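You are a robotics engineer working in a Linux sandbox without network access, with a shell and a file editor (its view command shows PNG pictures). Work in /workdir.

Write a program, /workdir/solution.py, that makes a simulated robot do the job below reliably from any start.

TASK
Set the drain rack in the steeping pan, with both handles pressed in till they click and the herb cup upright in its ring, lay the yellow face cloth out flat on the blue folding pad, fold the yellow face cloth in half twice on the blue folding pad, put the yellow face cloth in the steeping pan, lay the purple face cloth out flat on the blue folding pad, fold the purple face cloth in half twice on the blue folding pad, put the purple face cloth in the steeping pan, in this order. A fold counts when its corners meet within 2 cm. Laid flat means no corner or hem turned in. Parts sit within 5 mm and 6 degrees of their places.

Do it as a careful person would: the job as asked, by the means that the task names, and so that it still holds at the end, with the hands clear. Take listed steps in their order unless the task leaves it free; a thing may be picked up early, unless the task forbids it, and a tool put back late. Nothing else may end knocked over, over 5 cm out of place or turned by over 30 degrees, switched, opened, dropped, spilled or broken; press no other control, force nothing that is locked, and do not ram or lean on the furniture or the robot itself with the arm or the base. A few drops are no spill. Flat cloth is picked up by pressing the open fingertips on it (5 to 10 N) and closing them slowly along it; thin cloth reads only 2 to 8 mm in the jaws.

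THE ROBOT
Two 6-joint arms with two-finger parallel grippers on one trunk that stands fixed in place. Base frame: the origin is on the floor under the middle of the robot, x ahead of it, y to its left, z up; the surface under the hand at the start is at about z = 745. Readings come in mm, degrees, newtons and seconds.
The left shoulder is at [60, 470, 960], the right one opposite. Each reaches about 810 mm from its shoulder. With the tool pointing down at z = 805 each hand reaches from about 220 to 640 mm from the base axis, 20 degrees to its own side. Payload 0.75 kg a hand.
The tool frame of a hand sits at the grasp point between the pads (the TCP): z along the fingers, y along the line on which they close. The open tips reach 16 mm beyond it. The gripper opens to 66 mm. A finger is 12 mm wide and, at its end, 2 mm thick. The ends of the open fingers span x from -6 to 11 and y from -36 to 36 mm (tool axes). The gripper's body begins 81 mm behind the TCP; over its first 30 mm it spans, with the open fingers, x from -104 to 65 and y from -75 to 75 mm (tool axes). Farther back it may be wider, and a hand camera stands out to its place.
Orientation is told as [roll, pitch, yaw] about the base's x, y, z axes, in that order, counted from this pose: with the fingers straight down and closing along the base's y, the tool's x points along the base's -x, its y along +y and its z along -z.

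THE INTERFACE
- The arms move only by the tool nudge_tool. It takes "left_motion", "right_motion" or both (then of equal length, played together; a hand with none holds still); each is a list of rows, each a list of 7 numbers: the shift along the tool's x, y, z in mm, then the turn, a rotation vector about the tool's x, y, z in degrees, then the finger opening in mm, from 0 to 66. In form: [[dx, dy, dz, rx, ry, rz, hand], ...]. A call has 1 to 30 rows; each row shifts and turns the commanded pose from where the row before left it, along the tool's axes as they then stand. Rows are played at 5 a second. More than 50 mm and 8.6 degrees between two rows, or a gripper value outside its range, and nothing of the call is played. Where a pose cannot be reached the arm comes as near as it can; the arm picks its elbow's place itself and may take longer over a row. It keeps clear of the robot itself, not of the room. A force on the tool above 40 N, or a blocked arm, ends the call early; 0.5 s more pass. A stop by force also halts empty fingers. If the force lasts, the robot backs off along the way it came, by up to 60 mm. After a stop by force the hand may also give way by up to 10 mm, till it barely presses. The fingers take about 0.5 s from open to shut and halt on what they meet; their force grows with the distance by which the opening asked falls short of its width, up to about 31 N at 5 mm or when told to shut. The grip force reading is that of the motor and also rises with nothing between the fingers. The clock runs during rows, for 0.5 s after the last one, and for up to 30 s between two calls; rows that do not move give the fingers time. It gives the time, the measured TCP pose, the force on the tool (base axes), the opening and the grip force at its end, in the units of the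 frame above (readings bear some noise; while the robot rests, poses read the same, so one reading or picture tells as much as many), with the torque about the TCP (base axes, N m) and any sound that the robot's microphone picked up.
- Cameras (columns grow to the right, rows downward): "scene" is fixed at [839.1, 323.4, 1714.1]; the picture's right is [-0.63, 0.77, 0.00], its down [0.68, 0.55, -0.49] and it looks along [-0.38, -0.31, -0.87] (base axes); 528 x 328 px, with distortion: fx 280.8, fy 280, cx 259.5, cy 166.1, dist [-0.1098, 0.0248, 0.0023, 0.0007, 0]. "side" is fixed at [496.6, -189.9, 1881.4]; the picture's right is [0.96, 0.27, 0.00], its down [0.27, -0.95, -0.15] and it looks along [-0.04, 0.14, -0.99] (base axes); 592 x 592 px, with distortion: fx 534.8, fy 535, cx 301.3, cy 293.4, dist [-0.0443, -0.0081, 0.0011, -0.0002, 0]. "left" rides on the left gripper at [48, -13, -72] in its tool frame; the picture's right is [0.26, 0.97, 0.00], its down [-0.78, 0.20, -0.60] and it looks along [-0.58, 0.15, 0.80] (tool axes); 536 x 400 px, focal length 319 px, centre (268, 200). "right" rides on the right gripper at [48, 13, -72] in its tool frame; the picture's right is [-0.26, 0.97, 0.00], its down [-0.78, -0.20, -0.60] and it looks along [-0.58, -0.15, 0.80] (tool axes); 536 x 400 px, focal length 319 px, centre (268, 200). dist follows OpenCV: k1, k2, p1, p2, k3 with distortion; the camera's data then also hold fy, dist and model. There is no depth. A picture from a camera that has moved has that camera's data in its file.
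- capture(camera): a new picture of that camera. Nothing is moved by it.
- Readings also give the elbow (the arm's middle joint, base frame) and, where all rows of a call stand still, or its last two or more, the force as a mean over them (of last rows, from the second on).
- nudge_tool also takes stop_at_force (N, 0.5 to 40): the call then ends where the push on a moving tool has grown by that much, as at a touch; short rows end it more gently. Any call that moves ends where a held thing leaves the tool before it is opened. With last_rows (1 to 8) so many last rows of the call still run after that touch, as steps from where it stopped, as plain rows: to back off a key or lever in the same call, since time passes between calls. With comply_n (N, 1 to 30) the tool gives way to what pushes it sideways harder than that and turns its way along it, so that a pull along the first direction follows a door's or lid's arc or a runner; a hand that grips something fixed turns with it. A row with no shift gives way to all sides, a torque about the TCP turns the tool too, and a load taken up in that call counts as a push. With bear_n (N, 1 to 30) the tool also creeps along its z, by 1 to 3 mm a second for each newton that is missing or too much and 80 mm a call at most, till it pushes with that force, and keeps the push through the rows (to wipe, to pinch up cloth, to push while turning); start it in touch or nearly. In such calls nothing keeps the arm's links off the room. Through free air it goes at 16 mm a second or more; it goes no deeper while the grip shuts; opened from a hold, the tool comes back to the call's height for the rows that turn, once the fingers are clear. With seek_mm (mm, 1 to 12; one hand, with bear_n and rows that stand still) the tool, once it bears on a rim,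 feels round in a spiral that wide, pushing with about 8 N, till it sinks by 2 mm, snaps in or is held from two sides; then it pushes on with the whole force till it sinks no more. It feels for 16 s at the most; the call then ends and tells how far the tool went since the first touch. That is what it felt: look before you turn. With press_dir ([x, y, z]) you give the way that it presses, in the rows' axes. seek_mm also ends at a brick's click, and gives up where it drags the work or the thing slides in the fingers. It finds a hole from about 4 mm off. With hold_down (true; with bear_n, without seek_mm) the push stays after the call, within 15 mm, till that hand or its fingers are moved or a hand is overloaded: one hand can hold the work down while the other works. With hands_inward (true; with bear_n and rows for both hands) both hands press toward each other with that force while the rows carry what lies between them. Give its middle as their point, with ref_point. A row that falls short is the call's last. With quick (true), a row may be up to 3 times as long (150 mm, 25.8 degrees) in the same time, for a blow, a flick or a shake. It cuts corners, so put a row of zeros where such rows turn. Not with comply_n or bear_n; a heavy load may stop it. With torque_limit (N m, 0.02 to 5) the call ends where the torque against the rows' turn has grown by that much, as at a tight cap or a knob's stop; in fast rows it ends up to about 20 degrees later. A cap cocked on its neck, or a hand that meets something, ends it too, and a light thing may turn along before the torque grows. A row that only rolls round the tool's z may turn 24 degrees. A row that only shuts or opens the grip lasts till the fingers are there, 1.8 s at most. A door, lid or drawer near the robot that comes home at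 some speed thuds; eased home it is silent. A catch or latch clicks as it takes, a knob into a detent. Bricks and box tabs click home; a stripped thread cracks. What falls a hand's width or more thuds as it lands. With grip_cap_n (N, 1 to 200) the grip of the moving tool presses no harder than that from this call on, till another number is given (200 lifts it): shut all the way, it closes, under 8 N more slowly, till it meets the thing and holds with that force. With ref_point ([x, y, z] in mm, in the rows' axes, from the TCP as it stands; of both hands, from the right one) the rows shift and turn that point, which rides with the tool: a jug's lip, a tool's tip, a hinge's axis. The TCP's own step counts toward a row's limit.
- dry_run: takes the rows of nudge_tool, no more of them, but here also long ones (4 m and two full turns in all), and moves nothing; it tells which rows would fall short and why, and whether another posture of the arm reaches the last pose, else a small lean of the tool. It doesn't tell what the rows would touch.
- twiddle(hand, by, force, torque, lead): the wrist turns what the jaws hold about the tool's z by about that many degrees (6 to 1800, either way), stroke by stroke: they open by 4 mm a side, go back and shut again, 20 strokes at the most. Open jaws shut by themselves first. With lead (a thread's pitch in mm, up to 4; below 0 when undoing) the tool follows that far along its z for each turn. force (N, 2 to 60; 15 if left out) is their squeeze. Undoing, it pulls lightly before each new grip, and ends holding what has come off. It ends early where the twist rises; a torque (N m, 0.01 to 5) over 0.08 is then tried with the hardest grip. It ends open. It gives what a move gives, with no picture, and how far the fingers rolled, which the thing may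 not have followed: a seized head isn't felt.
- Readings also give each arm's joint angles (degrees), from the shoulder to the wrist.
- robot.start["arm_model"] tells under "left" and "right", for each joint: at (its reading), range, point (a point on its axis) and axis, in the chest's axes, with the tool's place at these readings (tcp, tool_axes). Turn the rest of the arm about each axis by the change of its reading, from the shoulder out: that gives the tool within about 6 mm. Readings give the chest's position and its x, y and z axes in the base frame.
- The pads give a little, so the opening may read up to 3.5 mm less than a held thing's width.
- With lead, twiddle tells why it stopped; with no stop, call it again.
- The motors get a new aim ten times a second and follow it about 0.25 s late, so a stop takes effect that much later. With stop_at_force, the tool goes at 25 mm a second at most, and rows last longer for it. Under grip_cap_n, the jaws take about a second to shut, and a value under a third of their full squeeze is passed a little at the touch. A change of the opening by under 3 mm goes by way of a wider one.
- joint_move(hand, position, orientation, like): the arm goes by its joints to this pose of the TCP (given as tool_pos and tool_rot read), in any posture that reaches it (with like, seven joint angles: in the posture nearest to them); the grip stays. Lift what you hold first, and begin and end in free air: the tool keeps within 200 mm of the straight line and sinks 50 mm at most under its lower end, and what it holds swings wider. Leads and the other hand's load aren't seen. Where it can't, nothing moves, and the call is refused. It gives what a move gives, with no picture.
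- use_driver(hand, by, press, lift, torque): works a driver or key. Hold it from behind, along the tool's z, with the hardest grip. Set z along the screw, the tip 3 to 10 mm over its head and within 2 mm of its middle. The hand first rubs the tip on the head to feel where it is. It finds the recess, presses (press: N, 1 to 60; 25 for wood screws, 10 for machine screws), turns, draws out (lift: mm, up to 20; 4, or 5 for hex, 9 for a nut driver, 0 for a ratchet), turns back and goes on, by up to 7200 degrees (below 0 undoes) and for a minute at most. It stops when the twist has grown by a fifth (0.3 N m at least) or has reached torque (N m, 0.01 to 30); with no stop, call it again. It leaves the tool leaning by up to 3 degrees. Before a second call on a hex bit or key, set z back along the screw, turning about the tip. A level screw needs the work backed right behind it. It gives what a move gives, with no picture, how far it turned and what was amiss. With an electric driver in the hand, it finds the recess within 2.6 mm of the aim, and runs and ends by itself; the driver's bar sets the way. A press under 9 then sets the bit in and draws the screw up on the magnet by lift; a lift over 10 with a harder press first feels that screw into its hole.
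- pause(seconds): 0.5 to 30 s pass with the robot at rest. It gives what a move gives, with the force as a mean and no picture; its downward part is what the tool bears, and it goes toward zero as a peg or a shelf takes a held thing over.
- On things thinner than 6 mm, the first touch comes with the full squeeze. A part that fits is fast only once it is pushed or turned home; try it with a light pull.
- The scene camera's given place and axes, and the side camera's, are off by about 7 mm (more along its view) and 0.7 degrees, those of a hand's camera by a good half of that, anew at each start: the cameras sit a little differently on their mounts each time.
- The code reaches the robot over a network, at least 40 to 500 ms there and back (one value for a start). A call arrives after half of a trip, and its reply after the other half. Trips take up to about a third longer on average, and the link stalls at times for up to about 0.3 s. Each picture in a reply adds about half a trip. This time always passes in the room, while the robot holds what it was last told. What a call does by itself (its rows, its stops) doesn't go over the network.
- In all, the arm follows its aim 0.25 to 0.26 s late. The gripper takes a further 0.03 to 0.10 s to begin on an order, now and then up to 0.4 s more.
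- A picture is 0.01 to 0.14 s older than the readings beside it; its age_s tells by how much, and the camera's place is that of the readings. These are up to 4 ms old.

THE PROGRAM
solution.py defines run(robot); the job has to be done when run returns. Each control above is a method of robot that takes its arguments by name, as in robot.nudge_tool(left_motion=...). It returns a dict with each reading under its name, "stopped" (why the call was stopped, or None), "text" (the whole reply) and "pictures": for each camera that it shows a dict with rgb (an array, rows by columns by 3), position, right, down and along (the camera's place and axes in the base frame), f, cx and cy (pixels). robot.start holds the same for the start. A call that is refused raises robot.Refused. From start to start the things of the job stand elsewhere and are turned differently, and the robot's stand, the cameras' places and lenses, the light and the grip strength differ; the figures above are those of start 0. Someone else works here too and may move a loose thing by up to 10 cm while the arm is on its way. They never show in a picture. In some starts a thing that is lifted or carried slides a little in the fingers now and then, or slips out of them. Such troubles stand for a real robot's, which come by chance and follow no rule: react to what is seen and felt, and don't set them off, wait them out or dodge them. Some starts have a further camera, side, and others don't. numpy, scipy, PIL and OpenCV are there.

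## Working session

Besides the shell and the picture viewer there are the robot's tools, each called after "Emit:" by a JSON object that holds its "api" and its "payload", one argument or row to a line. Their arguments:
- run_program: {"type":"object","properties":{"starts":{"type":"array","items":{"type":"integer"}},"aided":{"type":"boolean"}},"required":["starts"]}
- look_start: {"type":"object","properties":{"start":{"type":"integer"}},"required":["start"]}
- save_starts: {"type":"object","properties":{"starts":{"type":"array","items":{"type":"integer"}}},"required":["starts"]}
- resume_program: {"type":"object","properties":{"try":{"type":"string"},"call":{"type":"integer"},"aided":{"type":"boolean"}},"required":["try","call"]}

Start 0 reads:
clock: 0.0
left_tool_pos: [392.7, 142.8, 960.1]
left_tool_rot: [0.5, 0.6, 0.0]
left_ft_force: [0.4, -0.5, -0.6]
left_moment: [-0.05, -0.02, -0.03]
left_opening: 66.1
left_finger_force: 0.0
left_joint angles: [44.5, 23.4, 0.0, 76.5, 0.1, 80.8, 44.4]
left_elbow: [183.4, 348.3, 1212.7]
right_tool_pos: [319.2, -154.3, 1034.5]
right_tool_rot: [-0.5, 0.4, 0.1]
right_ft_force: [1.2, 1.0, 0.7]
right_moment: [-0.03, 0.0, 0.0]
right_opening: 65.9
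right_finger_force: 0.1
right_joint angles: [50.6, 10.0, 0.0, 82.0, 0.0, 88.6, 50.5]
right_elbow: [131.2, -385.0, 1243.7]
chest position: [-0.1, -0.2, 959.8]
chest axes: [[1.0, 0.0, 0.0], [0.0, 1.0, 0.0], [0.0, 0.0, 1.0]]
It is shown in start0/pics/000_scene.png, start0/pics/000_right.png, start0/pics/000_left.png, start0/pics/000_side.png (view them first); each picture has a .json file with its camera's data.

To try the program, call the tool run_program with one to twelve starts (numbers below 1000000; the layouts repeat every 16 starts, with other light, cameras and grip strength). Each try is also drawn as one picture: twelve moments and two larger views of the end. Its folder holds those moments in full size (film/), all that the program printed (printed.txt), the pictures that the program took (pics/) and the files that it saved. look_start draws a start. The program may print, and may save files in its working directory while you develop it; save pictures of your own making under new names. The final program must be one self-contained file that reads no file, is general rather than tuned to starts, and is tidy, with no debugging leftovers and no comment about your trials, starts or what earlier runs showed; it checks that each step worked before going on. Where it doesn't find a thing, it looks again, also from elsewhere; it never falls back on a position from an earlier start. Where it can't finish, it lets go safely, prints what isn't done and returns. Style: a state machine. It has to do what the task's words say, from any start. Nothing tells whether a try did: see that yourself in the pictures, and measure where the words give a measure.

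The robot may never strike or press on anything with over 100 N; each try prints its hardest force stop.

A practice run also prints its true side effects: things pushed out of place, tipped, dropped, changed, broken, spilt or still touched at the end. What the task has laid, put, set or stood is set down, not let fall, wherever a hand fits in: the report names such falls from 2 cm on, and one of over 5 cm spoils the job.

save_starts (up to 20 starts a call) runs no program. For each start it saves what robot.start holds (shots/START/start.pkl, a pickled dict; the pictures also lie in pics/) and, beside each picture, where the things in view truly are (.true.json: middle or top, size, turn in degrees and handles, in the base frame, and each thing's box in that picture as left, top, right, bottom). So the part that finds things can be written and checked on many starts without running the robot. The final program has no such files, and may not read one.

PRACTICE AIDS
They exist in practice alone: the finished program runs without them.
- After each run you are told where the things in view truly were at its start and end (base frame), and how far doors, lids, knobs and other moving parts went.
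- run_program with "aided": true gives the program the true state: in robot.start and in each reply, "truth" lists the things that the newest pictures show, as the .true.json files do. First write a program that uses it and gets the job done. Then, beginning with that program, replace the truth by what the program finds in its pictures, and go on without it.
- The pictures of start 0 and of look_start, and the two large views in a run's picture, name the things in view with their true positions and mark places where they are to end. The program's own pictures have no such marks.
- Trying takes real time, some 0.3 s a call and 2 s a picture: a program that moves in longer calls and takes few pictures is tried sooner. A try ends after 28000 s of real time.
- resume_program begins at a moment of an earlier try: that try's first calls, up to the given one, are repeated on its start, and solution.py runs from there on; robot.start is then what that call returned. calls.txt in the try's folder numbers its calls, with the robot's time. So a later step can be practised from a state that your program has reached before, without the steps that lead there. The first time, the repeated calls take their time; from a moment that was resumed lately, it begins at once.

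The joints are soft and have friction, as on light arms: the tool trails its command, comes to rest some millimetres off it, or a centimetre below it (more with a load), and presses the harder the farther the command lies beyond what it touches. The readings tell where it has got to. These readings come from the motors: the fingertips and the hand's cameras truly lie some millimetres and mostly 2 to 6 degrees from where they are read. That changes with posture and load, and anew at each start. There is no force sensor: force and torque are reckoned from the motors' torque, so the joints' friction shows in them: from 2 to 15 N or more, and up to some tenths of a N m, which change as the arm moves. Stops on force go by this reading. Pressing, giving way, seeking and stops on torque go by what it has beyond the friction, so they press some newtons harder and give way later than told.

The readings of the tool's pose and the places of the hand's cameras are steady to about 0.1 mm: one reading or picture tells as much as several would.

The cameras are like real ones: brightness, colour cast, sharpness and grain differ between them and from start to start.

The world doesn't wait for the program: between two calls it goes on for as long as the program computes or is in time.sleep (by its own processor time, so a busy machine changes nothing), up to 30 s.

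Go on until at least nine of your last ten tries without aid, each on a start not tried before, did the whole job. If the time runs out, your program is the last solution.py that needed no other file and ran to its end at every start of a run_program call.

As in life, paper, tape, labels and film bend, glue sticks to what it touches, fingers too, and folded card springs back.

```bash
cd /workdir; ls -laR . | head -60; nproc; free -g; python3 -V; python3 -c "import numpy, scipy, cv2, PIL; print(numpy.__version__, scipy.__version__, cv2.__version__, PIL.__version__)"; pip list 2>/dev/null
```

```text
.:
total 16
drwxr-xr-x  4 agent agent 4096 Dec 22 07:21 .
drwxr-xr-x 22 root  root  4096 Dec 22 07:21 ..
drwxr-xr-x  2 agent agent 4096 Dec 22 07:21 pics
drwxr-xr-x  3 agent agent 4096 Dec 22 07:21 start0

./pics:
total 8
drwxr-xr-x 2 agent agent 4096 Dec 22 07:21 .
drwxr-xr-x 4 agent agent 4096 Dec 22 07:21 ..

./start0:
total 12
drwxr-xr-x 3 agent agent 4096 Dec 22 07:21 .
drwxr-xr-x 4 agent agent 4096 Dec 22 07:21 ..
drwxr-xr-x 2 agent agent 4096 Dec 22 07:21 pics

./start0/pics:
total 1228
drwxr-xr-x 2 agent agent   4096 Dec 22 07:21 .
drwxr-xr-x 3 agent agent   4096 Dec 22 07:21 ..
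-rw-r--r-- 1 agent agent    194 Jan  1  1970 000_left.json
-rw-r--r-- 1 agent agent 277335 Jan  1  1970 000_left.png
-rw-r--r-- 1 agent agent    198 Jan  1  1970 000_right.json
-rw-r--r-- 1 agent agent 260391 Jan  1  1970 000_right.png
-rw-r--r-- 1 agent agent    274 Jan  1  1970 000_scene.json
-rw-r--r-- 1 agent agent 250017 Jan  1  1970 000_scene.png
-rw-r--r-- 1 agent agent    275 Jan  1  1970 000_side.json
-rw-r--r-- 1 agent agent 434486 Jan  1  1970 000_side.png
2
               total        used        free      shared  buff/cache   available
Mem:               3           0           3           0           0           3
Swap:              0           0           0
Python 3.13.15
2.3.5 1.16.1 4.12.0 12.3.0
```

View /workdir/start0/pics/000_scene.png

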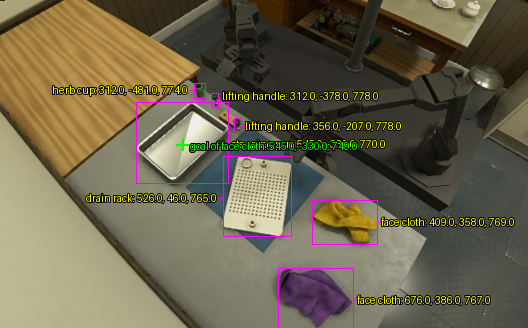

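View /workdir/start0/pics/000_side.png

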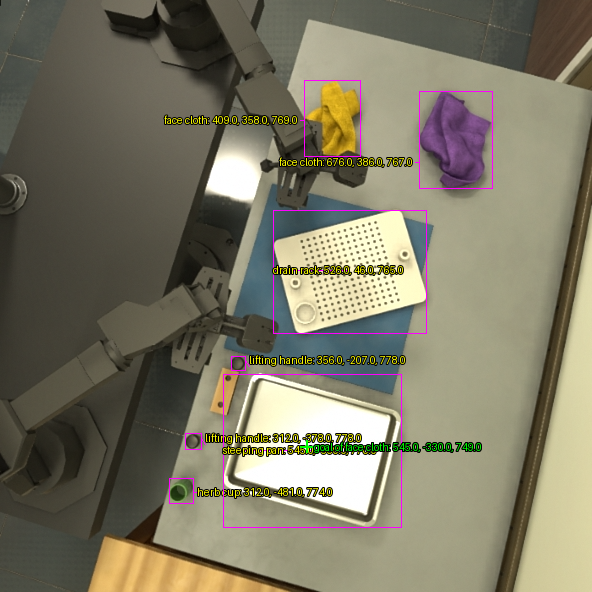

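View /workdir/start0/pics/000_left.png

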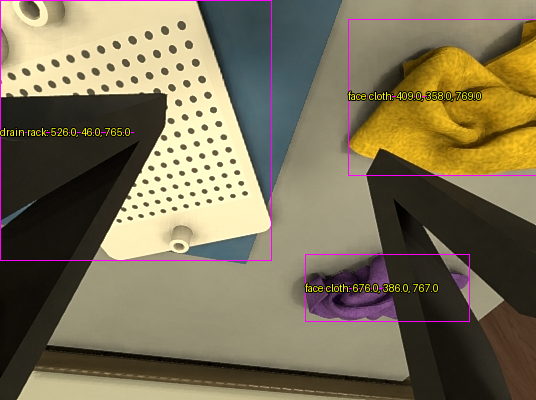

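View /workdir/start0/pics/000_right.png

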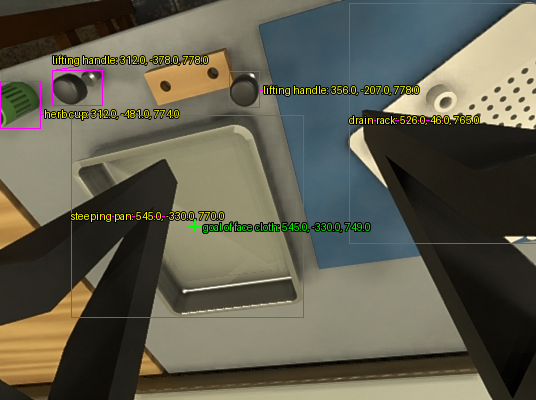

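Emit:
{"api": "save_starts", "payload": {
  "starts": [0,1,2,3,4,5,6,7,8,9,10,11,12,13,14,15]
}}

```text
shots/0: start.pkl, pics/000_scene.true.json, pics/000_right.true.json, pics/000_left.true.json, pics/000_side.true.json
shots/1: start.pkl, pics/000_scene.true.json, pics/000_right.true.json, pics/000_left.true.json, pics/000_side.true.json
shots/2: start.pkl, pics/000_scene.true.json, pics/000_right.true.json, pics/000_left.true.json, pics/000_side.true.json
shots/3: start.pkl, pics/000_scene.true.json, pics/000_right.true.json, pics/000_left.true.json, pics/000_side.true.json
shots/4: start.pkl, pics/000_scene.true.json, pics/000_right.true.json, pics/000_left.true.json, pics/000_side.true.json
shots/5: start.pkl, pics/000_scene.true.json, pics/000_right.true.json, pics/000_left.true.json, pics/000_side.true.json
shots/6: start.pkl, pics/000_scene.true.json, pics/000_right.true.json, pics/000_left.true.json, pics/000_side.true.json
shots/7: start.pkl, pics/000_scene.true.json, pics/000_right.true.json, pics/000_left.true.json, pics/000_side.true.json
shots/8: start.pkl, pics/000_scene.true.json, pics/000_right.true.json, pics/000_left.true.json, pics/000_side.true.json
shots/9: start.pkl, pics/000_scene.true.json, pics/000_right.true.json, pics/000_left.true.json, pics/000_side.true.json
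shots/10: start.pkl, pics/000_scene.true.json, pics/000_right.true.json, pics/000_left.true.json, pics/000_side.true.json
shots/11: start.pkl, pics/000_scene.true.json, pics/000_right.true.json, pics/000_left.true.json, pics/000_side.true.json
shots/12: start.pkl, pics/000_scene.true.json, pics/000_right.true.json, pics/000_left.true.json, pics/000_side.true.json
shots/13: start.pkl, pics/000_scene.true.json, pics/000_right.true.json, pics/000_left.true.json, pics/000_side.true.json
shots/14: start.pkl, pics/000_scene.true.json, pics/000_right.true.json, pics/000_left.true.json, pics/000_side.true.json
shots/15: start.pkl, pics/000_scene.true.json, pics/000_right.true.json, pics/000_left.true.json, pics/000_side.true.json
```

```bash
cd /workdir; cat start0/pics/*.json
```

```text
{"position": [345.9, 128.6, 1031.4], "right": [-0.2555, 0.9667, 0.0119], "down": [0.7826, 0.1996, 0.5897], "along": [0.5677, 0.16, -0.8076], "f": 319.1, "cx": 268.0, "cy": 200.0, "age_s": 0.025}{"position": [271.3, -140.8, 1107.4], "right": [0.2537, 0.9672, -0.011], "down": [0.7811, -0.1982, 0.5921], "along": [0.5705, -0.1589, -0.8059], "f": 319.1, "cx": 268.0, "cy": 200.0, "age_s": 0.044}{"position": [839.1, 323.4, 1714.1], "right": [-0.6337, 0.7736, 0.0], "down": [0.6755, 0.5533, -0.4875], "along": [-0.3771, -0.3089, -0.8731], "f": 280.8, "cx": 259.5, "cy": 166.1, "fy": 280.0, "dist": [-0.1098, 0.0248, 0.0023, 0.0007, 0], "model": "radial", "age_s": 0.082}{"position": [496.6, -189.9, 1881.4], "right": [0.9632, 0.2688, 0.0], "down": [0.2659, -0.9526, -0.1482], "along": [-0.0398, 0.1427, -0.989], "f": 534.8, "cx": 301.3, "cy": 293.4, "fy": 535.0, "dist": [-0.0443, -0.0081, 0.0011, -0.0002, 0], "model": "radial", "age_s": 0.112}
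```

```bash
cd /workdir; ls shots/0 shots/0/pics; cat shots/0/pics/000_side.true.json; echo; python3 -c "
import pickle
d=pickle.load(open('shots/0/start.pkl','rb'))
for k,v in d.items():
    if k=='pictures':
        for c,p in v.items(): print(c,{a:(b if a!='rgb' else b.shape) for a,b in p.items()})
    else: print(k,':',v)
"
```

```text
shots/0:
pics
start.pkl

shots/0/pics:
000_left.json
000_left.png
000_left.true.json
000_right.json
000_right.png
000_right.true.json
000_scene.json
000_scene.png
000_scene.true.json
000_side.json
000_side.png
000_side.true.json
{"time_s": 0.0, "things": [{"name": "drain rack", "centre": [526.0, 46.0, 765.0], "size": [210.0, 290.0, 32.0], "yaw": -60.0, "tilt": 0, "foot_top_z": [749.0, 781.0], "box": [273, 210, 426, 333]}, {"name": "herb cup", "centre": [312.0, -481.0, 774.0], "size": [36.0, 36.0, 58.0], "yaw": 107.0, "tilt": 0, "foot_top_z": [745.0, 803.0], "box": [169, 478, 193, 503]}, {"name": "lifting handle", "centre": [356.0, -207.0, 778.0], "size": [28.0, 28.0, 67.0], "yaw": 152.0, "tilt": 0, "foot_top_z": [745.0, 812.0], "box": [231, 356, 245, 370]}, {"name": "lifting handle", "centre": [312.0, -378.0, 778.0], "size": [28.0, 28.0, 67.0], "yaw": 94.0, "tilt": 0, "foot_top_z": [745.0, 812.0], "box": [185, 433, 201, 449]}, {"name": "face cloth", "centre": [409.0, 358.0, 769.0], "corners": [[363.0, 427.0, 776.0], [392.0, 265.0, 748.0], [474.0, 251.0, 752.0], [429.0, 452.0, 760.0]], "top_z": 807.0, "own_corners": [[385.0, 430.0, 748.0], [337.0, 342.0, 749.0], [484.0, 290.0, 748.0], [389.0, 449.0, 789.0]], "lies_open": 0.25, "box": [304, 80, 360, 156]}, {"name": "blue folding pad", "top": [495.0, 5.0, 749.0], "size": [380.0, 370.0], "yaw": 90.0}, {"name": "pan", "top": [545.0, -330.0, 749.0], "size": [214.0, 294.0], "yaw": -90.0}, {"name":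 "face cloth", "centre": [676.0, 386.0, 767.0], "corners": [[610.0, 372.0, 750.0], [745.0, 313.0, 766.0], [753.0, 466.0, 748.0], [627.0, 508.0, 751.0]], "top_z": 806.0, "own_corners": [[699.0, 387.0, 748.0], [670.0, 303.0, 784.0], [753.0, 466.0, 748.0], [652.0, 498.0, 748.0]], "lies_open": 0.33, "box": [419, 91, 492, 188]}, {"name": "steeping pan", "centre": [545.0, -330.0, 770.0], "size": [220.0, 300.0, 50.0], "yaw": -90.0, "tilt": 0, "foot_top_z": [745.0, 795.0], "box": [223, 374, 401, 527]}]}
stopped : None
text : clock: 0.0
left_tool_pos: [392.7, 142.8, 960.1]
left_tool_rot: [0.5, 0.6, 0.0]
left_ft_force: [0.4, -0.5, -0.6]
left_moment: [-0.05, -0.02, -0.03]
left_opening: 66.1
left_finger_force: 0.0
left_joint angles: [44.5, 23.4, 0.0, 76.5, 0.1, 80.8, 44.4]
left_elbow: [183.4, 348.3, 1212.7]
right_tool_pos: [319.2, -154.3, 1034.5]
right_tool_rot: [-0.5, 0.4, 0.1]
right_ft_force: [1.2, 1.0, 0.7]
right_moment: [-0.03, 0.0, 0.0]
right_opening: 65.9
right_finger_force: 0.1
right_joint angles: [50.6, 10.0, 0.0, 82.0, 0.0, 88.6, 50.5]
right_elbow: [131.2, -385.0, 1243.7]
chest position: [-0.1, -0.2, 959.8]
chest axes: [[1.0, 0.0, 0.0], [0.0, 1.0, 0.0], [0.0, 0.0, 1.0]]
clock : 0.0
left_tool_pos : [392.7, 142.8, 960.1]
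left_tool_rot : [0.5, 0.6, 0.0]
left_ft_force : [0.4, -0.5, -0.6]
left_moment : [-0.05, -0.02, -0.03]
left_opening : 66.1
left_finger_force : 0.0
left_joint angles : [44.5, 23.4, 0.0, 76.5, 0.1, 80.8, 44.4]
left_elbow : [183.4, 348.3, 1212.7]
right_tool_pos : [319.2, -154.3, 1034.5]
right_tool_rot : [-0.5, 0.4, 0.1]
right_ft_force : [1.2, 1.0, 0.7]
right_moment : [-0.03, 0.0, 0.0]
right_opening : 65.9
right_finger_force : 0.1
right_joint angles : [50.6, 10.0, 0.0, 82.0, 0.0, 88.6, 50.5]
right_elbow : [131.2, -385.0, 1243.7]
chest position : [-0.1, -0.2, 959.8]
chest axes : [[1.0, 0.0, 0.0], [0.0, 1.0, 0.0], [0.0, 0.0, 1.0]]
scene {'position': array([ 839.1,  323.4, 1714.1]), 'right': array([-0.6337,  0.7736,  0.    ]), 'down': array([ 0.6755,  0.5533, -0.4875]), 'along': array([-0.3771, -0.3089, -0.8731]), 'f': 280.8, 'cx': 259.5, 'cy': 166.1, 'fy': 280.0, 'dist': array([-0.1098,  0.0248,  0.0023,  0.0007,  0.    ]), 'model': 'radial', 'age_s': 0.082, 'rgb': (328, 528, 3)}
right {'position': array([ 271.3, -140.8, 1107.4]), 'right': array([ 0.2537,  0.9672, -0.011 ]), 'down': array([ 0.7811, -0.1982,  0.5921]), 'along': array([ 0.5705, -0.1589, -0.8059]), 'f': 319.1, 'cx': 268.0, 'cy': 200.0, 'age_s': 0.044, 'rgb': (400, 536, 3)}
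left {'position': array([ 345.9,  128.6, 1031.4]), 'right': array([-0.2555,  0.9667,  0.0119]), 'down': array([0.7826, 0.1996, 0.5897]), 'along': array([ 0.5677,  0.16  , -0.8076]), 'f': 319.1, 'cx': 268.0, 'cy': 200.0, 'age_s': 0.025, 'rgb': (400, 536, 3)}
side {'position': array([ 496.6, -189.9, 1881.4]), 'right': array([0.9632, 0.2688, 0.    ]), 'down': array([ 0.2659, -0.9526, -0.1482]), 'along': array([-0.0398,  0.1427, -0.989 ]), 'f': 534.8, 'cx': 301.3, 'cy': 293.4, 'fy': 535.0, 'dist': array([-0.0443, -0.0081,  0.0011, -0.0002,  0.    ]), 'model': 'radial', 'age_s': 0.112, 'rgb': (592, 592, 3)}
arm_model : {'left': {'at': [44.5, 23.43, 0.0, 76.52, 0.06, 80.84, 44.4], 'range': [[-175.0, 175.0], [-104.0, 70.0], [0.0, 0.0], [2.0, 178.0], [-175.0, 175.0], [-105.0, 126.0], [-175.0, 175.0]], 'point': [[60.0, 470.0, -48.1], [60.0, 470.0, 0.0], [60.0, 470.0, 0.0], [184.1, 348.1, 251.6], [324.6, 210.0, 217.0], [394.8, 141.0, 199.7], [393.7, 141.9, 95.0]], 'axis': [[0.0, 0.0, -1.0], [0.7009, 0.7133, 0.0], [0.0, 0.0, 0.0], [0.7009, 0.7133, 0.0], [-0.7026, 0.6903, 0.1728], [0.7007, 0.7134, -0.001], [0.0106, -0.009, 0.9999]], 'slides': [False, False, False, False, False, False, False], 'tcp': [392.8, 142.8, 0.0], 'tool_axes': [[-1.0, 0.0007, 0.0098], [0.0008, 1.0, 0.009], [-0.0098, 0.009, -0.9999]]}, 'right': {'at': [50.63, 10.03, 0.0, 82.05, -0.01, 88.62, 50.48], 'range': [[-175.0, 175.0], [-104.0, 70.0], [0.0, 0.0], [2.0, 178.0], [-175.0, 175.0], [-105.0, 126.0], [-175.0, 175.0]], 'point': [[60.0, -470.0, -48.0], [60.0, -470.0, 0.0], [60.0, -470.0, 0.0], [130.3, -384.3, 285.1], [257.1, -229.8, 277.8], [320.5, -152.5, 274.2], [319.7, -153.5, 169.5]], 'axis': [[0.0, 0.0, 1.0], [-0.7731, 0.6343, 0.0], [0.0, 0.0, 0.0], [-0.7731, 0.6343, 0.0], [0.6339, 0.7726, -0.0362], [-0.7731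, 0.6343, -0.0002], [-0.0075, -0.0095, -0.9999]], 'slides': [False, False, False, False, False, False, False], 'tcp': [319.1, -154.4, 74.5], 'tool_axes': [[-1.0, -0.0019, 0.0068], [-0.002, 1.0, -0.0095], [-0.0067, -0.0095, -0.9999]]}}
```

```bash
cd /workdir; python3 -c "
import json,glob,pickle
for s in range(16):
    T={}
    for f in sorted(glob.glob(f'shots/{s}/pics/*.true.json')):
        for t in json.load(open(f))['things']:
            T[(t['name'],tuple(t.get('centre',t.get('top'))))]=t
    d=pickle.load(open(f'shots/{s}/start.pkl','rb'))
    print('---',s,list(d['pictures']),d['left_tool_pos'],d['right_tool_pos'],d['chest position'], d['pictures']['scene']['position'],d['pictures']['scene']['rgb'].shape,d['pictures']['left']['rgb'].shape,d['pictures']['left']['f'], d['arm_model']['left']['point'][1])
    for k in sorted(T):
        t=T[k]; print('  ',k,t.get('size'),t.get('yaw'),t.get('tilt'),t.get('foot_top_z'),t.get('lies_open',''))
"
```

```text
--- 0 ['scene', 'right', 'left', 'side'] [392.7, 142.8, 960.1] [319.2, -154.3, 1034.5] [-0.1, -0.2, 959.8] [ 839.1  323.4 1714.1] (328, 528, 3) (400, 536, 3) 319.1 [60.0, 470.0, 0.0]
   ('blue folding pad', (495.0, 5.0, 749.0)) [380.0, 370.0] 90.0 None None 
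   ('drain rack', (526.0, 46.0, 765.0)) [210.0, 290.0, 32.0] -60.0 0 [749.0, 781.0] 
   ('face cloth', (409.0, 358.0, 769.0)) None None None None 0.25
   ('face cloth', (676.0, 386.0, 767.0)) None None None None 0.33
   ('herb cup', (312.0, -481.0, 774.0)) [36.0, 36.0, 58.0] 107.0 0 [745.0, 803.0] 
   ('lifting handle', (312.0, -378.0, 778.0)) [28.0, 28.0, 67.0] 94.0 0 [745.0, 812.0] 
   ('lifting handle', (356.0, -207.0, 778.0)) [28.0, 28.0, 67.0] 152.0 0 [745.0, 812.0] 
   ('pan', (545.0, -330.0, 749.0)) [214.0, 294.0] -90.0 None None 
   ('steeping pan', (545.0, -330.0, 770.0)) [220.0, 300.0, 50.0] -90.0 0 [745.0, 795.0] 
--- 1 ['scene', 'right', 'left', 'side'] [265.2, 119.1, 1067.2] [324.6, -140.8, 1039.3] [0.1, -0.2, 960.0] [ 805.1 -697.5 1515.2] (328, 528, 3) (400, 536, 3) 319.1 [60.0, 470.0, 0.0]
   ('blue folding pad', (445.0, -45.0, 749.0)) [380.0, 370.0] 90.0 None None 
   ('drain rack', (525.0, -59.0, 765.0)) [210.0, 290.0, 32.0] 135.0 0 [749.0, 781.0] 
   ('face cloth', (333.0, 266.0, 768.0)) None None None None 0.25
   ('face cloth', (550.0, 310.0, 767.0)) None None None None 0.26
   ('herb cup', (299.0, -431.0, 774.0)) [36.0, 36.0, 58.0] -85.0 0 [745.0, 803.0] 
   ('lifting handle', (313.0, -21.0, 782.0)) [28.0, 28.0, 67.0] -112.0 0 [749.0, 816.0] 
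   ('lifting handle', (352.0, -553.0, 778.0)) [28.0, 28.0, 67.0] 76.0 0 [745.0, 812.0] 
   ('pan', (495.0, -380.0, 749.0)) [214.0, 294.0] -90.0 None None 
   ('steeping pan', (495.0, -380.0, 770.0)) [220.0, 300.0, 50.0] -90.0 0 [745.0, 795.0] 
--- 2 ['scene', 'right', 'left', 'side'] [314.4, 163.9, 1057.7] [347.3, -69.4, 1025.3] [-0.1, 0.0, 960.2] [ 804.1 -669.7 1476.9] (328, 528, 3) (400, 536, 3) 319.1 [60.0, 470.0, 0.0]
   ('blue folding pad', (445.0, 55.0, 749.0)) [380.0, 370.0] 90.0 None None 
   ('drain rack', (459.0, 98.0, 765.0)) [210.0, 290.0, 32.0] -29.0 0 [749.0, 781.0] 
   ('face cloth', (320.0, 406.0, 769.0)) None None None None 0.25
   ('face cloth', (538.0, 433.0, 767.0)) None None None None 0.26
   ('herb cup', (327.0, -447.0, 774.0)) [36.0, 36.0, 58.0] -171.0 0 [745.0, 803.0] 
   ('lifting handle', (333.0, -128.0, 782.0)) [28.0, 28.0, 67.0] 121.0 0 [749.0, 816.0] 
   ('lifting handle', (465.0, -129.0, 782.0)) [28.0, 28.0, 67.0] 109.0 0 [749.0, 816.0] 
   ('pan', (495.0, -280.0, 749.0)) [214.0, 294.0] -90.0 None None 
   ('steeping pan', (495.0, -280.0, 770.0)) [220.0, 300.0, 50.0] -90.0 0 [745.0, 795.0] 
--- 3 ['scene', 'right', 'left', 'side'] [337.0, 108.3, 1051.0] [376.8, -180.9, 1006.6] [-0.1, -0.0, 959.9] [ 622.2  694.4 1416.4] (328, 528, 3) (400, 536, 3) 319.1 [60.0, 470.0, 0.0]
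   ('blue folding pad', (445.0, -95.0, 749.0)) [380.0, 370.0] 90.0 None None 
   ('drain rack', (528.0, -43.0, 765.0)) [210.0, 290.0, 32.0] 170.0 0 [749.0, 781.0] 
   ('face cloth', (376.0, 252.0, 770.0)) None None None None 0.23
   ('face cloth', (582.0, 292.0, 768.0)) None None None None 0.25
   ('herb cup', (307.0, -530.0, 774.0)) [36.0, 36.0, 58.0] -162.0 0 [745.0, 803.0] 
   ('lifting handle', (338.0, -245.0, 782.0)) [28.0, 28.0, 67.0] 118.0 0 [749.0, 816.0] 
   ('lifting handle', (365.0, -59.0, 782.0)) [28.0, 28.0, 67.0] 112.0 0 [749.0, 816.0] 
   ('pan', (495.0, -430.0, 749.0)) [214.0, 294.0] -90.0 None None 
   ('steeping pan', (495.0, -430.0, 770.0)) [220.0, 300.0, 50.0] -90.0 0 [745.0, 795.0] 
--- 4 ['scene', 'right', 'left', 'side'] [425.2, 319.0, 1053.9] [349.1, -55.6, 988.1] [-0.1, -0.2, 960.1] [ 797.   583.5 1631.9] (328, 528, 3) (400, 536, 3) 319.1 [60.0, 470.0, 0.0]
   ('blue folding pad', (445.0, 55.0, 749.0)) [380.0, 370.0] 90.0 None None 
   ('drain rack', (541.0, 38.0, 763.0)) [210.0, 290.0, 32.0] 91.0 1 [745.0, 782.0] 
   ('face cloth', (352.0, 362.0, 770.0)) None None None None 0.27
   ('face cloth', (589.0, 467.0, 766.0)) None None None None 0.33
   ('herb cup', (281.0, -345.0, 774.0)) [36.0, 36.0, 58.0] 6.0 0 [745.0, 803.0] 
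   ('lifting handle', (325.0, -45.0, 782.0)) [28.0, 28.0, 67.0] 17.0 0 [749.0, 816.0] 
   ('lifting handle', (394.0, -106.0, 782.0)) [28.0, 28.0, 67.0] 43.0 0 [749.0, 816.0] 
   ('pan', (495.0, -280.0, 749.0)) [214.0, 294.0] -90.0 None None 
   ('steeping pan', (495.0, -280.0, 770.0)) [220.0, 300.0, 50.0] -90.0 0 [745.0, 795.0] 
--- 5 ['scene', 'right', 'left', 'side'] [323.5, 144.7, 1053.5] [274.7, -93.0, 1070.5] [0.0, -0.0, 960.0] [ 524.9 -621.9 1721.6] (328, 528, 3) (400, 536, 3) 319.1 [60.0, 470.0, 0.0]
   ('blue folding pad', (495.0, 5.0, 749.0)) [380.0, 370.0] 90.0 None None 
   ('drain rack', (495.0, -19.0, 765.0)) [210.0, 290.0, 32.0] -170.0 0 [749.0, 781.0] 
   ('face cloth', (377.0, 390.0, 770.0)) None None None None 0.26
   ('face cloth', (692.0, 393.0, 765.0)) None None None None 0.34
   ('herb cup', (335.0, -359.0, 774.0)) [36.0, 36.0, 58.0] 25.0 0 [745.0, 803.0] 
   ('lifting handle', (319.0, -211.0, 778.0)) [28.0, 28.0, 67.0] 40.0 0 [745.0, 812.0] 
   ('lifting handle', (438.0, -505.0, 778.0)) [28.0, 28.0, 67.0] -41.0 0 [745.0, 812.0] 
   ('pan', (545.0, -330.0, 749.0)) [214.0, 294.0] -90.0 None None 
--- 6 ['scene', 'right', 'left', 'side'] [315.8, 161.2, 1088.1] [332.6, -119.9, 990.4] [-0.2, -0.0, 959.9] [ 809.5  665.3 1534.8] (328, 528, 3) (400, 536, 3) 319.1 [60.0, 470.0, 0.0]
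   ('blue folding pad', (495.0, 5.0, 749.0)) [380.0, 370.0] 90.0 None None 
   ('drain rack', (514.0, 58.0, 765.0)) [210.0, 290.0, 32.0] 53.0 0 [749.0, 781.0] 
   ('face cloth', (421.0, 380.0, 768.0)) None None None None 0.26
   ('face cloth', (614.0, 414.0, 764.0)) None None None None 0.27
   ('herb cup', (340.0, -361.0, 774.0)) [36.0, 36.0, 58.0] -153.0 0 [745.0, 803.0] 
   ('lifting handle', (316.0, -169.0, 782.0)) [28.0, 28.0, 67.0] 50.0 0 [749.0, 816.0] 
   ('lifting handle', (431.0, -162.0, 782.0)) [28.0, 28.0, 67.0] 131.0 0 [749.0, 816.0] 
   ('pan', (545.0, -330.0, 749.0)) [214.0, 294.0] -90.0 None None 
   ('steeping pan', (545.0, -330.0, 770.0)) [220.0, 300.0, 50.0] -90.0 0 [745.0, 795.0] 
--- 7 ['scene', 'right', 'left', 'side'] [379.8, 175.9, 1002.1] [383.8, -165.5, 960.6] [-0.1, 0.0, 960.1] [ 665.2 -804.1 1456.2] (328, 528, 3) (400, 536, 3) 319.1 [60.0, 470.0, 0.0]
   ('blue folding pad', (495.0, 5.0, 749.0)) [380.0, 370.0] 90.0 None None 
   ('drain rack', (542.0, 1.0, 765.0)) [210.0, 290.0, 32.0] -56.0 0 [749.0, 781.0] 
   ('face cloth', (395.0, 323.0, 771.0)) None None None None 0.25
   ('face cloth', (654.0, 362.0, 767.0)) None None None None 0.26
   ('herb cup', (356.0, -447.0, 774.0)) [36.0, 36.0, 58.0] 145.0 0 [745.0, 803.0] 
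   ('lifting handle', (300.0, -358.0, 778.0)) [28.0, 28.0, 67.0] -45.0 0 [745.0, 812.0] 
   ('lifting handle', (340.0, -242.0, 781.0)) [28.0, 28.0, 67.0] -90.0 0 [747.0, 814.0] 
   ('pan', (545.0, -330.0, 749.0)) [214.0, 294.0] -90.0 None None 
   ('steeping pan', (545.0, -330.0, 770.0)) [220.0, 300.0, 50.0] -90.0 0 [745.0, 795.0] 
--- 8 ['scene', 'right', 'left', 'side'] [332.8, 121.0, 984.3] [327.0, -136.7, 1062.0] [0.1, 0.1, 959.9] [ 682.5 -711.3 1587. ] (328, 528, 3) (400, 536, 3) 319.1 [60.0, 470.0, 0.0]
   ('blue folding pad', (445.0, -45.0, 749.0)) [380.0, 370.0] 90.0 None None 
   ('drain rack', (463.0, 12.0, 765.0)) [210.0, 290.0, 32.0] 60.0 0 [749.0, 781.0] 
   ('face cloth', (339.0, 313.0, 770.0)) None None None None 0.26
   ('face cloth', (634.0, 342.0, 767.0)) None None None None 0.32
   ('herb cup', (293.0, -409.0, 774.0)) [36.0, 36.0, 58.0] 89.0 0 [745.0, 803.0] 
   ('lifting handle', (306.0, -200.0, 782.0)) [28.0, 28.0, 67.0] -43.0 0 [749.0, 816.0] 
   ('lifting handle', (401.0, -191.0, 782.0)) [28.0, 28.0, 67.0] -95.0 0 [749.0, 816.0] 
   ('pan', (495.0, -380.0, 749.0)) [214.0, 294.0] -90.0 None None 
   ('steeping pan', (495.0, -380.0, 770.0)) [220.0, 300.0, 50.0] -90.0 0 [745.0, 795.0] 
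--- 9 ['scene', 'right', 'left', 'side'] [324.0, 143.1, 1008.9] [333.7, -118.5, 1010.7] [0.0, -0.0, 960.0] [ 674.8  778.7 1472. ] (328, 528, 3) (400, 536, 3) 319.1 [60.0, 470.0, 0.0]
   ('blue folding pad', (495.0, 5.0, 749.0)) [380.0, 370.0] 90.0 None None 
   ('drain rack', (571.0, 18.0, 765.0)) [210.0, 290.0, 32.0] 62.0 0 [749.0, 781.0] 
   ('face cloth', (391.0, 384.0, 770.0)) None None None None 0.25
   ('face cloth', (653.0, 368.0, 765.0)) None None None None 0.37
   ('herb cup', (338.0, -388.0, 774.0)) [36.0, 36.0, 58.0] 169.0 0 [745.0, 803.0] 
   ('lifting handle', (314.0, -289.0, 778.0)) [28.0, 28.0, 67.0] 95.0 0 [745.0, 812.0] 
   ('lifting handle', (348.0, -80.0, 782.0)) [28.0, 28.0, 67.0] -83.0 0 [749.0, 816.0] 
   ('pan', (545.0, -330.0, 749.0)) [214.0, 294.0] -90.0 None None 
   ('steeping pan', (545.0, -330.0, 770.0)) [220.0, 300.0, 50.0] -90.0 0 [745.0, 795.0] 
--- 10 ['scene', 'right', 'left', 'side'] [339.3, 244.9, 1080.1] [393.3, -141.2, 959.5] [-0.1, 0.0, 960.0] [ 432.7 -802.  1961.6] (328, 528, 3) (400, 536, 3) 319.1 [60.0, 470.0, 0.0]
   ('blue folding pad', (445.0, 55.0, 749.0)) [380.0, 370.0] 90.0 None None 
   ('drain rack', (490.0, 86.0, 765.0)) [210.0, 290.0, 32.0] -64.0 0 [749.0, 781.0] 
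   ('face cloth', (334.0, 428.0, 767.0)) None None None None 0.27
   ('face cloth', (527.0, 419.0, 765.0)) None None None None 0.3
   ('herb cup', (290.0, -399.0, 774.0)) [36.0, 36.0, 58.0] -92.0 0 [745.0, 803.0] 
   ('lifting handle', (276.0, -317.0, 778.0)) [28.0, 28.0, 67.0] 0.0 0 [745.0, 812.0] 
   ('lifting handle', (418.0, -122.0, 782.0)) [28.0, 28.0, 67.0] 97.0 0 [749.0, 816.0] 
   ('pan', (495.0, -280.0, 749.0)) [214.0, 294.0] -90.0 None None 
   ('steeping pan', (495.0, -280.0, 770.0)) [220.0, 300.0, 50.0] -90.0 0 [745.0, 795.0] 
--- 11 ['scene', 'right', 'left', 'side'] [391.6, 146.2, 960.3] [270.2, -105.3, 1065.8] [0.2, -0.1, 960.0] [ 483.4 -870.1 1409.1] (328, 528, 3) (400, 536, 3) 319.1 [60.0, 470.0, 0.0]
   ('blue folding pad', (445.0, 5.0, 749.0)) [380.0, 370.0] 90.0 None None 
   ('drain rack', (531.0, 6.0, 765.0)) [210.0, 290.0, 32.0] -77.0 0 [749.0, 781.0] 
   ('face cloth', (366.0, 316.0, 768.0)) None None None None 0.26
   ('face cloth', (570.0, 427.0, 762.0)) None None None None 0.41
   ('herb cup', (291.0, -415.0, 774.0)) [36.0, 36.0, 58.0] -80.0 0 [745.0, 803.0] 
   ('lifting handle', (300.0, -499.0, 778.0)) [28.0, 28.0, 67.0] -178.0 0 [745.0, 812.0] 
   ('lifting handle', (310.0, -92.0, 782.0)) [28.0, 28.0, 67.0] 87.0 0 [749.0, 816.0] 
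   ('pan', (495.0, -330.0, 749.0)) [214.0, 294.0] -90.0 None None 
   ('steeping pan', (495.0, -330.0, 770.0)) [220.0, 300.0, 50.0] -90.0 0 [745.0, 795.0] 
--- 12 ['scene', 'right', 'left', 'side'] [347.9, 232.4, 1070.8] [349.1, -58.4, 959.6] [-0.0, -0.1, 959.9] [ 735.5 -435.9 1700.7] (328, 528, 3) (400, 536, 3) 319.1 [60.0, 470.0, 0.0]
   ('blue folding pad', (445.0, 55.0, 749.0)) [380.0, 370.0] 90.0 None None 
   ('drain rack', (432.0, 72.0, 765.0)) [210.0, 290.0, 32.0] 105.0 0 [749.0, 781.0] 
   ('face cloth', (351.0, 424.0, 768.0)) None None None None 0.26
   ('face cloth', (590.0, 448.0, 765.0)) None None None None 0.34
   ('herb cup', (296.0, -360.0, 774.0)) [36.0, 36.0, 58.0] -133.0 0 [745.0, 803.0] 
   ('lifting handle', (312.0, -290.0, 778.0)) [28.0, 28.0, 67.0] -147.0 0 [745.0, 812.0] 
   ('lifting handle', (407.0, -106.0, 782.0)) [28.0, 28.0, 67.0] -128.0 0 [749.0, 816.0] 
   ('pan', (495.0, -280.0, 749.0)) [214.0, 294.0] -90.0 None None 
   ('steeping pan', (495.0, -280.0, 770.0)) [220.0, 300.0, 50.0] -90.0 0 [745.0, 795.0] 
--- 13 ['scene', 'right', 'left', 'side'] [273.3, 97.5, 1077.9] [317.3, -158.3, 1077.5] [-0.1, -0.0, 959.8] [ 670.8 -775.6 1519.9] (328, 528, 3) (400, 536, 3) 319.1 [60.0, 470.0, 0.0]
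   ('blue folding pad', (445.0, -45.0, 749.0)) [380.0, 370.0] 90.0 None None 
   ('drain rack', (499.0, -21.0, 765.0)) [210.0, 290.0, 32.0] -58.0 0 [749.0, 781.0] 
   ('face cloth', (368.0, 309.0, 769.0)) None None None None 0.24
   ('face cloth', (620.0, 349.0, 767.0)) None None None None 0.27
   ('herb cup', (297.0, -490.0, 774.0)) [36.0, 36.0, 58.0] -50.0 0 [745.0, 803.0] 
   ('lifting handle', (291.0, -430.0, 778.0)) [28.0, 28.0, 67.0] 173.0 0 [745.0, 812.0] 
   ('lifting handle', (296.0, -230.0, 782.0)) [28.0, 28.0, 67.0] -176.0 0 [749.0, 816.0] 
   ('pan', (495.0, -380.0, 749.0)) [214.0, 294.0] -90.0 None None 
   ('steeping pan', (495.0, -380.0, 770.0)) [220.0, 300.0, 50.0] -90.0 0 [745.0, 795.0] 
--- 14 ['scene', 'right', 'left', 'side'] [363.7, 207.5, 1044.1] [278.9, -79.7, 1045.7] [-0.0, 0.1, 960.0] [ 795.9  565.5 1636.7] (328, 528, 3) (400, 536, 3) 319.1 [60.0, 470.0, 0.0]
   ('blue folding pad', (495.0, 5.0, 749.0)) [380.0, 370.0] 90.0 None None 
   ('drain rack', (467.0, 56.0, 765.0)) [210.0, 290.0, 32.0] -46.0 0 [749.0, 781.0] 
   ('face cloth', (425.0, 333.0, 768.0)) None None None None 0.26
   ('face cloth', (635.0, 369.0, 766.0)) None None None None 0.35
   ('herb cup', (336.0, -340.0, 774.0)) [36.0, 36.0, 58.0] 66.0 0 [745.0, 803.0] 
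   ('lifting handle', (316.0, -203.0, 778.0)) [28.0, 28.0, 67.0] -58.0 0 [745.0, 812.0] 
   ('lifting handle', (407.0, -178.0, 782.0)) [28.0, 28.0, 67.0] -11.0 0 [749.0, 816.0] 
   ('pan', (545.0, -330.0, 749.0)) [214.0, 294.0] -90.0 None None 
--- 15 ['scene', 'right', 'left', 'side'] [381.4, 170.9, 960.6] [333.1, -119.7, 1032.0] [0.0, -0.0, 960.2] [ 518.  -847.  1447.6] (328, 528, 3) (400, 536, 3) 319.1 [60.0, 470.0, 0.0]
   ('blue folding pad', (495.0, 5.0, 749.0)) [380.0, 370.0] 90.0 None None 
   ('drain rack', (424.0, 49.0, 765.0)) [210.0, 290.0, 32.0] 173.0 0 [749.0, 781.0] 
   ('face cloth', (418.0, 383.0, 771.0)) None None None None 0.24
   ('face cloth', (651.0, 405.0, 766.0)) None None None None 0.26
   ('herb cup', (308.0, -393.0, 774.0)) [36.0, 36.0, 58.0] 81.0 0 [745.0, 803.0] 
   ('lifting handle', (300.0, -280.0, 778.0)) [28.0, 28.0, 67.0] -45.0 0 [745.0, 812.0] 
   ('lifting handle', (412.0, -147.0, 782.0)) [28.0, 28.0, 67.0] 129.0 0 [749.0, 816.0] 
   ('pan', (545.0, -330.0, 749.0)) [214.0, 294.0] -90.0 None None 
   ('steeping pan', (545.0, -330.0, 770.0)) [220.0, 300.0, 50.0] -90.0 0 [745.0, 795.0] 
```

```bash
cd /workdir; mkdir -p tmp; python3 -c "
import pickle,cv2,numpy as np
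for cam in ['scene','side']:
  for half in range(2):
    ims=[]
    for s in range(half*8,half*8+8):
        d=pickle.load(open(f'shots/{s}/start.pkl','rb'))
        im=d['pictures'][cam]['rgb'][:,:,::-1].copy()
        H,W=(400,640) if cam=='scene' else (480,480)
        sc=min(H/im.shape[0],W/im.shape[1])
        im=cv2.resize(im,None,fx=sc,fy=sc,interpolation=cv2.INTER_AREA if sc<1 else cv2.INTER_CUBIC)
        c=np.zeros((H,W,3),np.uint8); c[:im.shape[0],:im.shape[1]]=im[:H,:W]
        cv2.putText(c,str(s),(5,25),0,0.9,(0,0,255),2)
        ims.append(c)
    n=2 if cam=='scene' else 4
    cv2.imwrite(f'tmp/{cam}{half}.png',np.vstack([np.hstack(ims[i:i+n]) for i in range(0,8,n)]))
"
```

```text
(no output)
```

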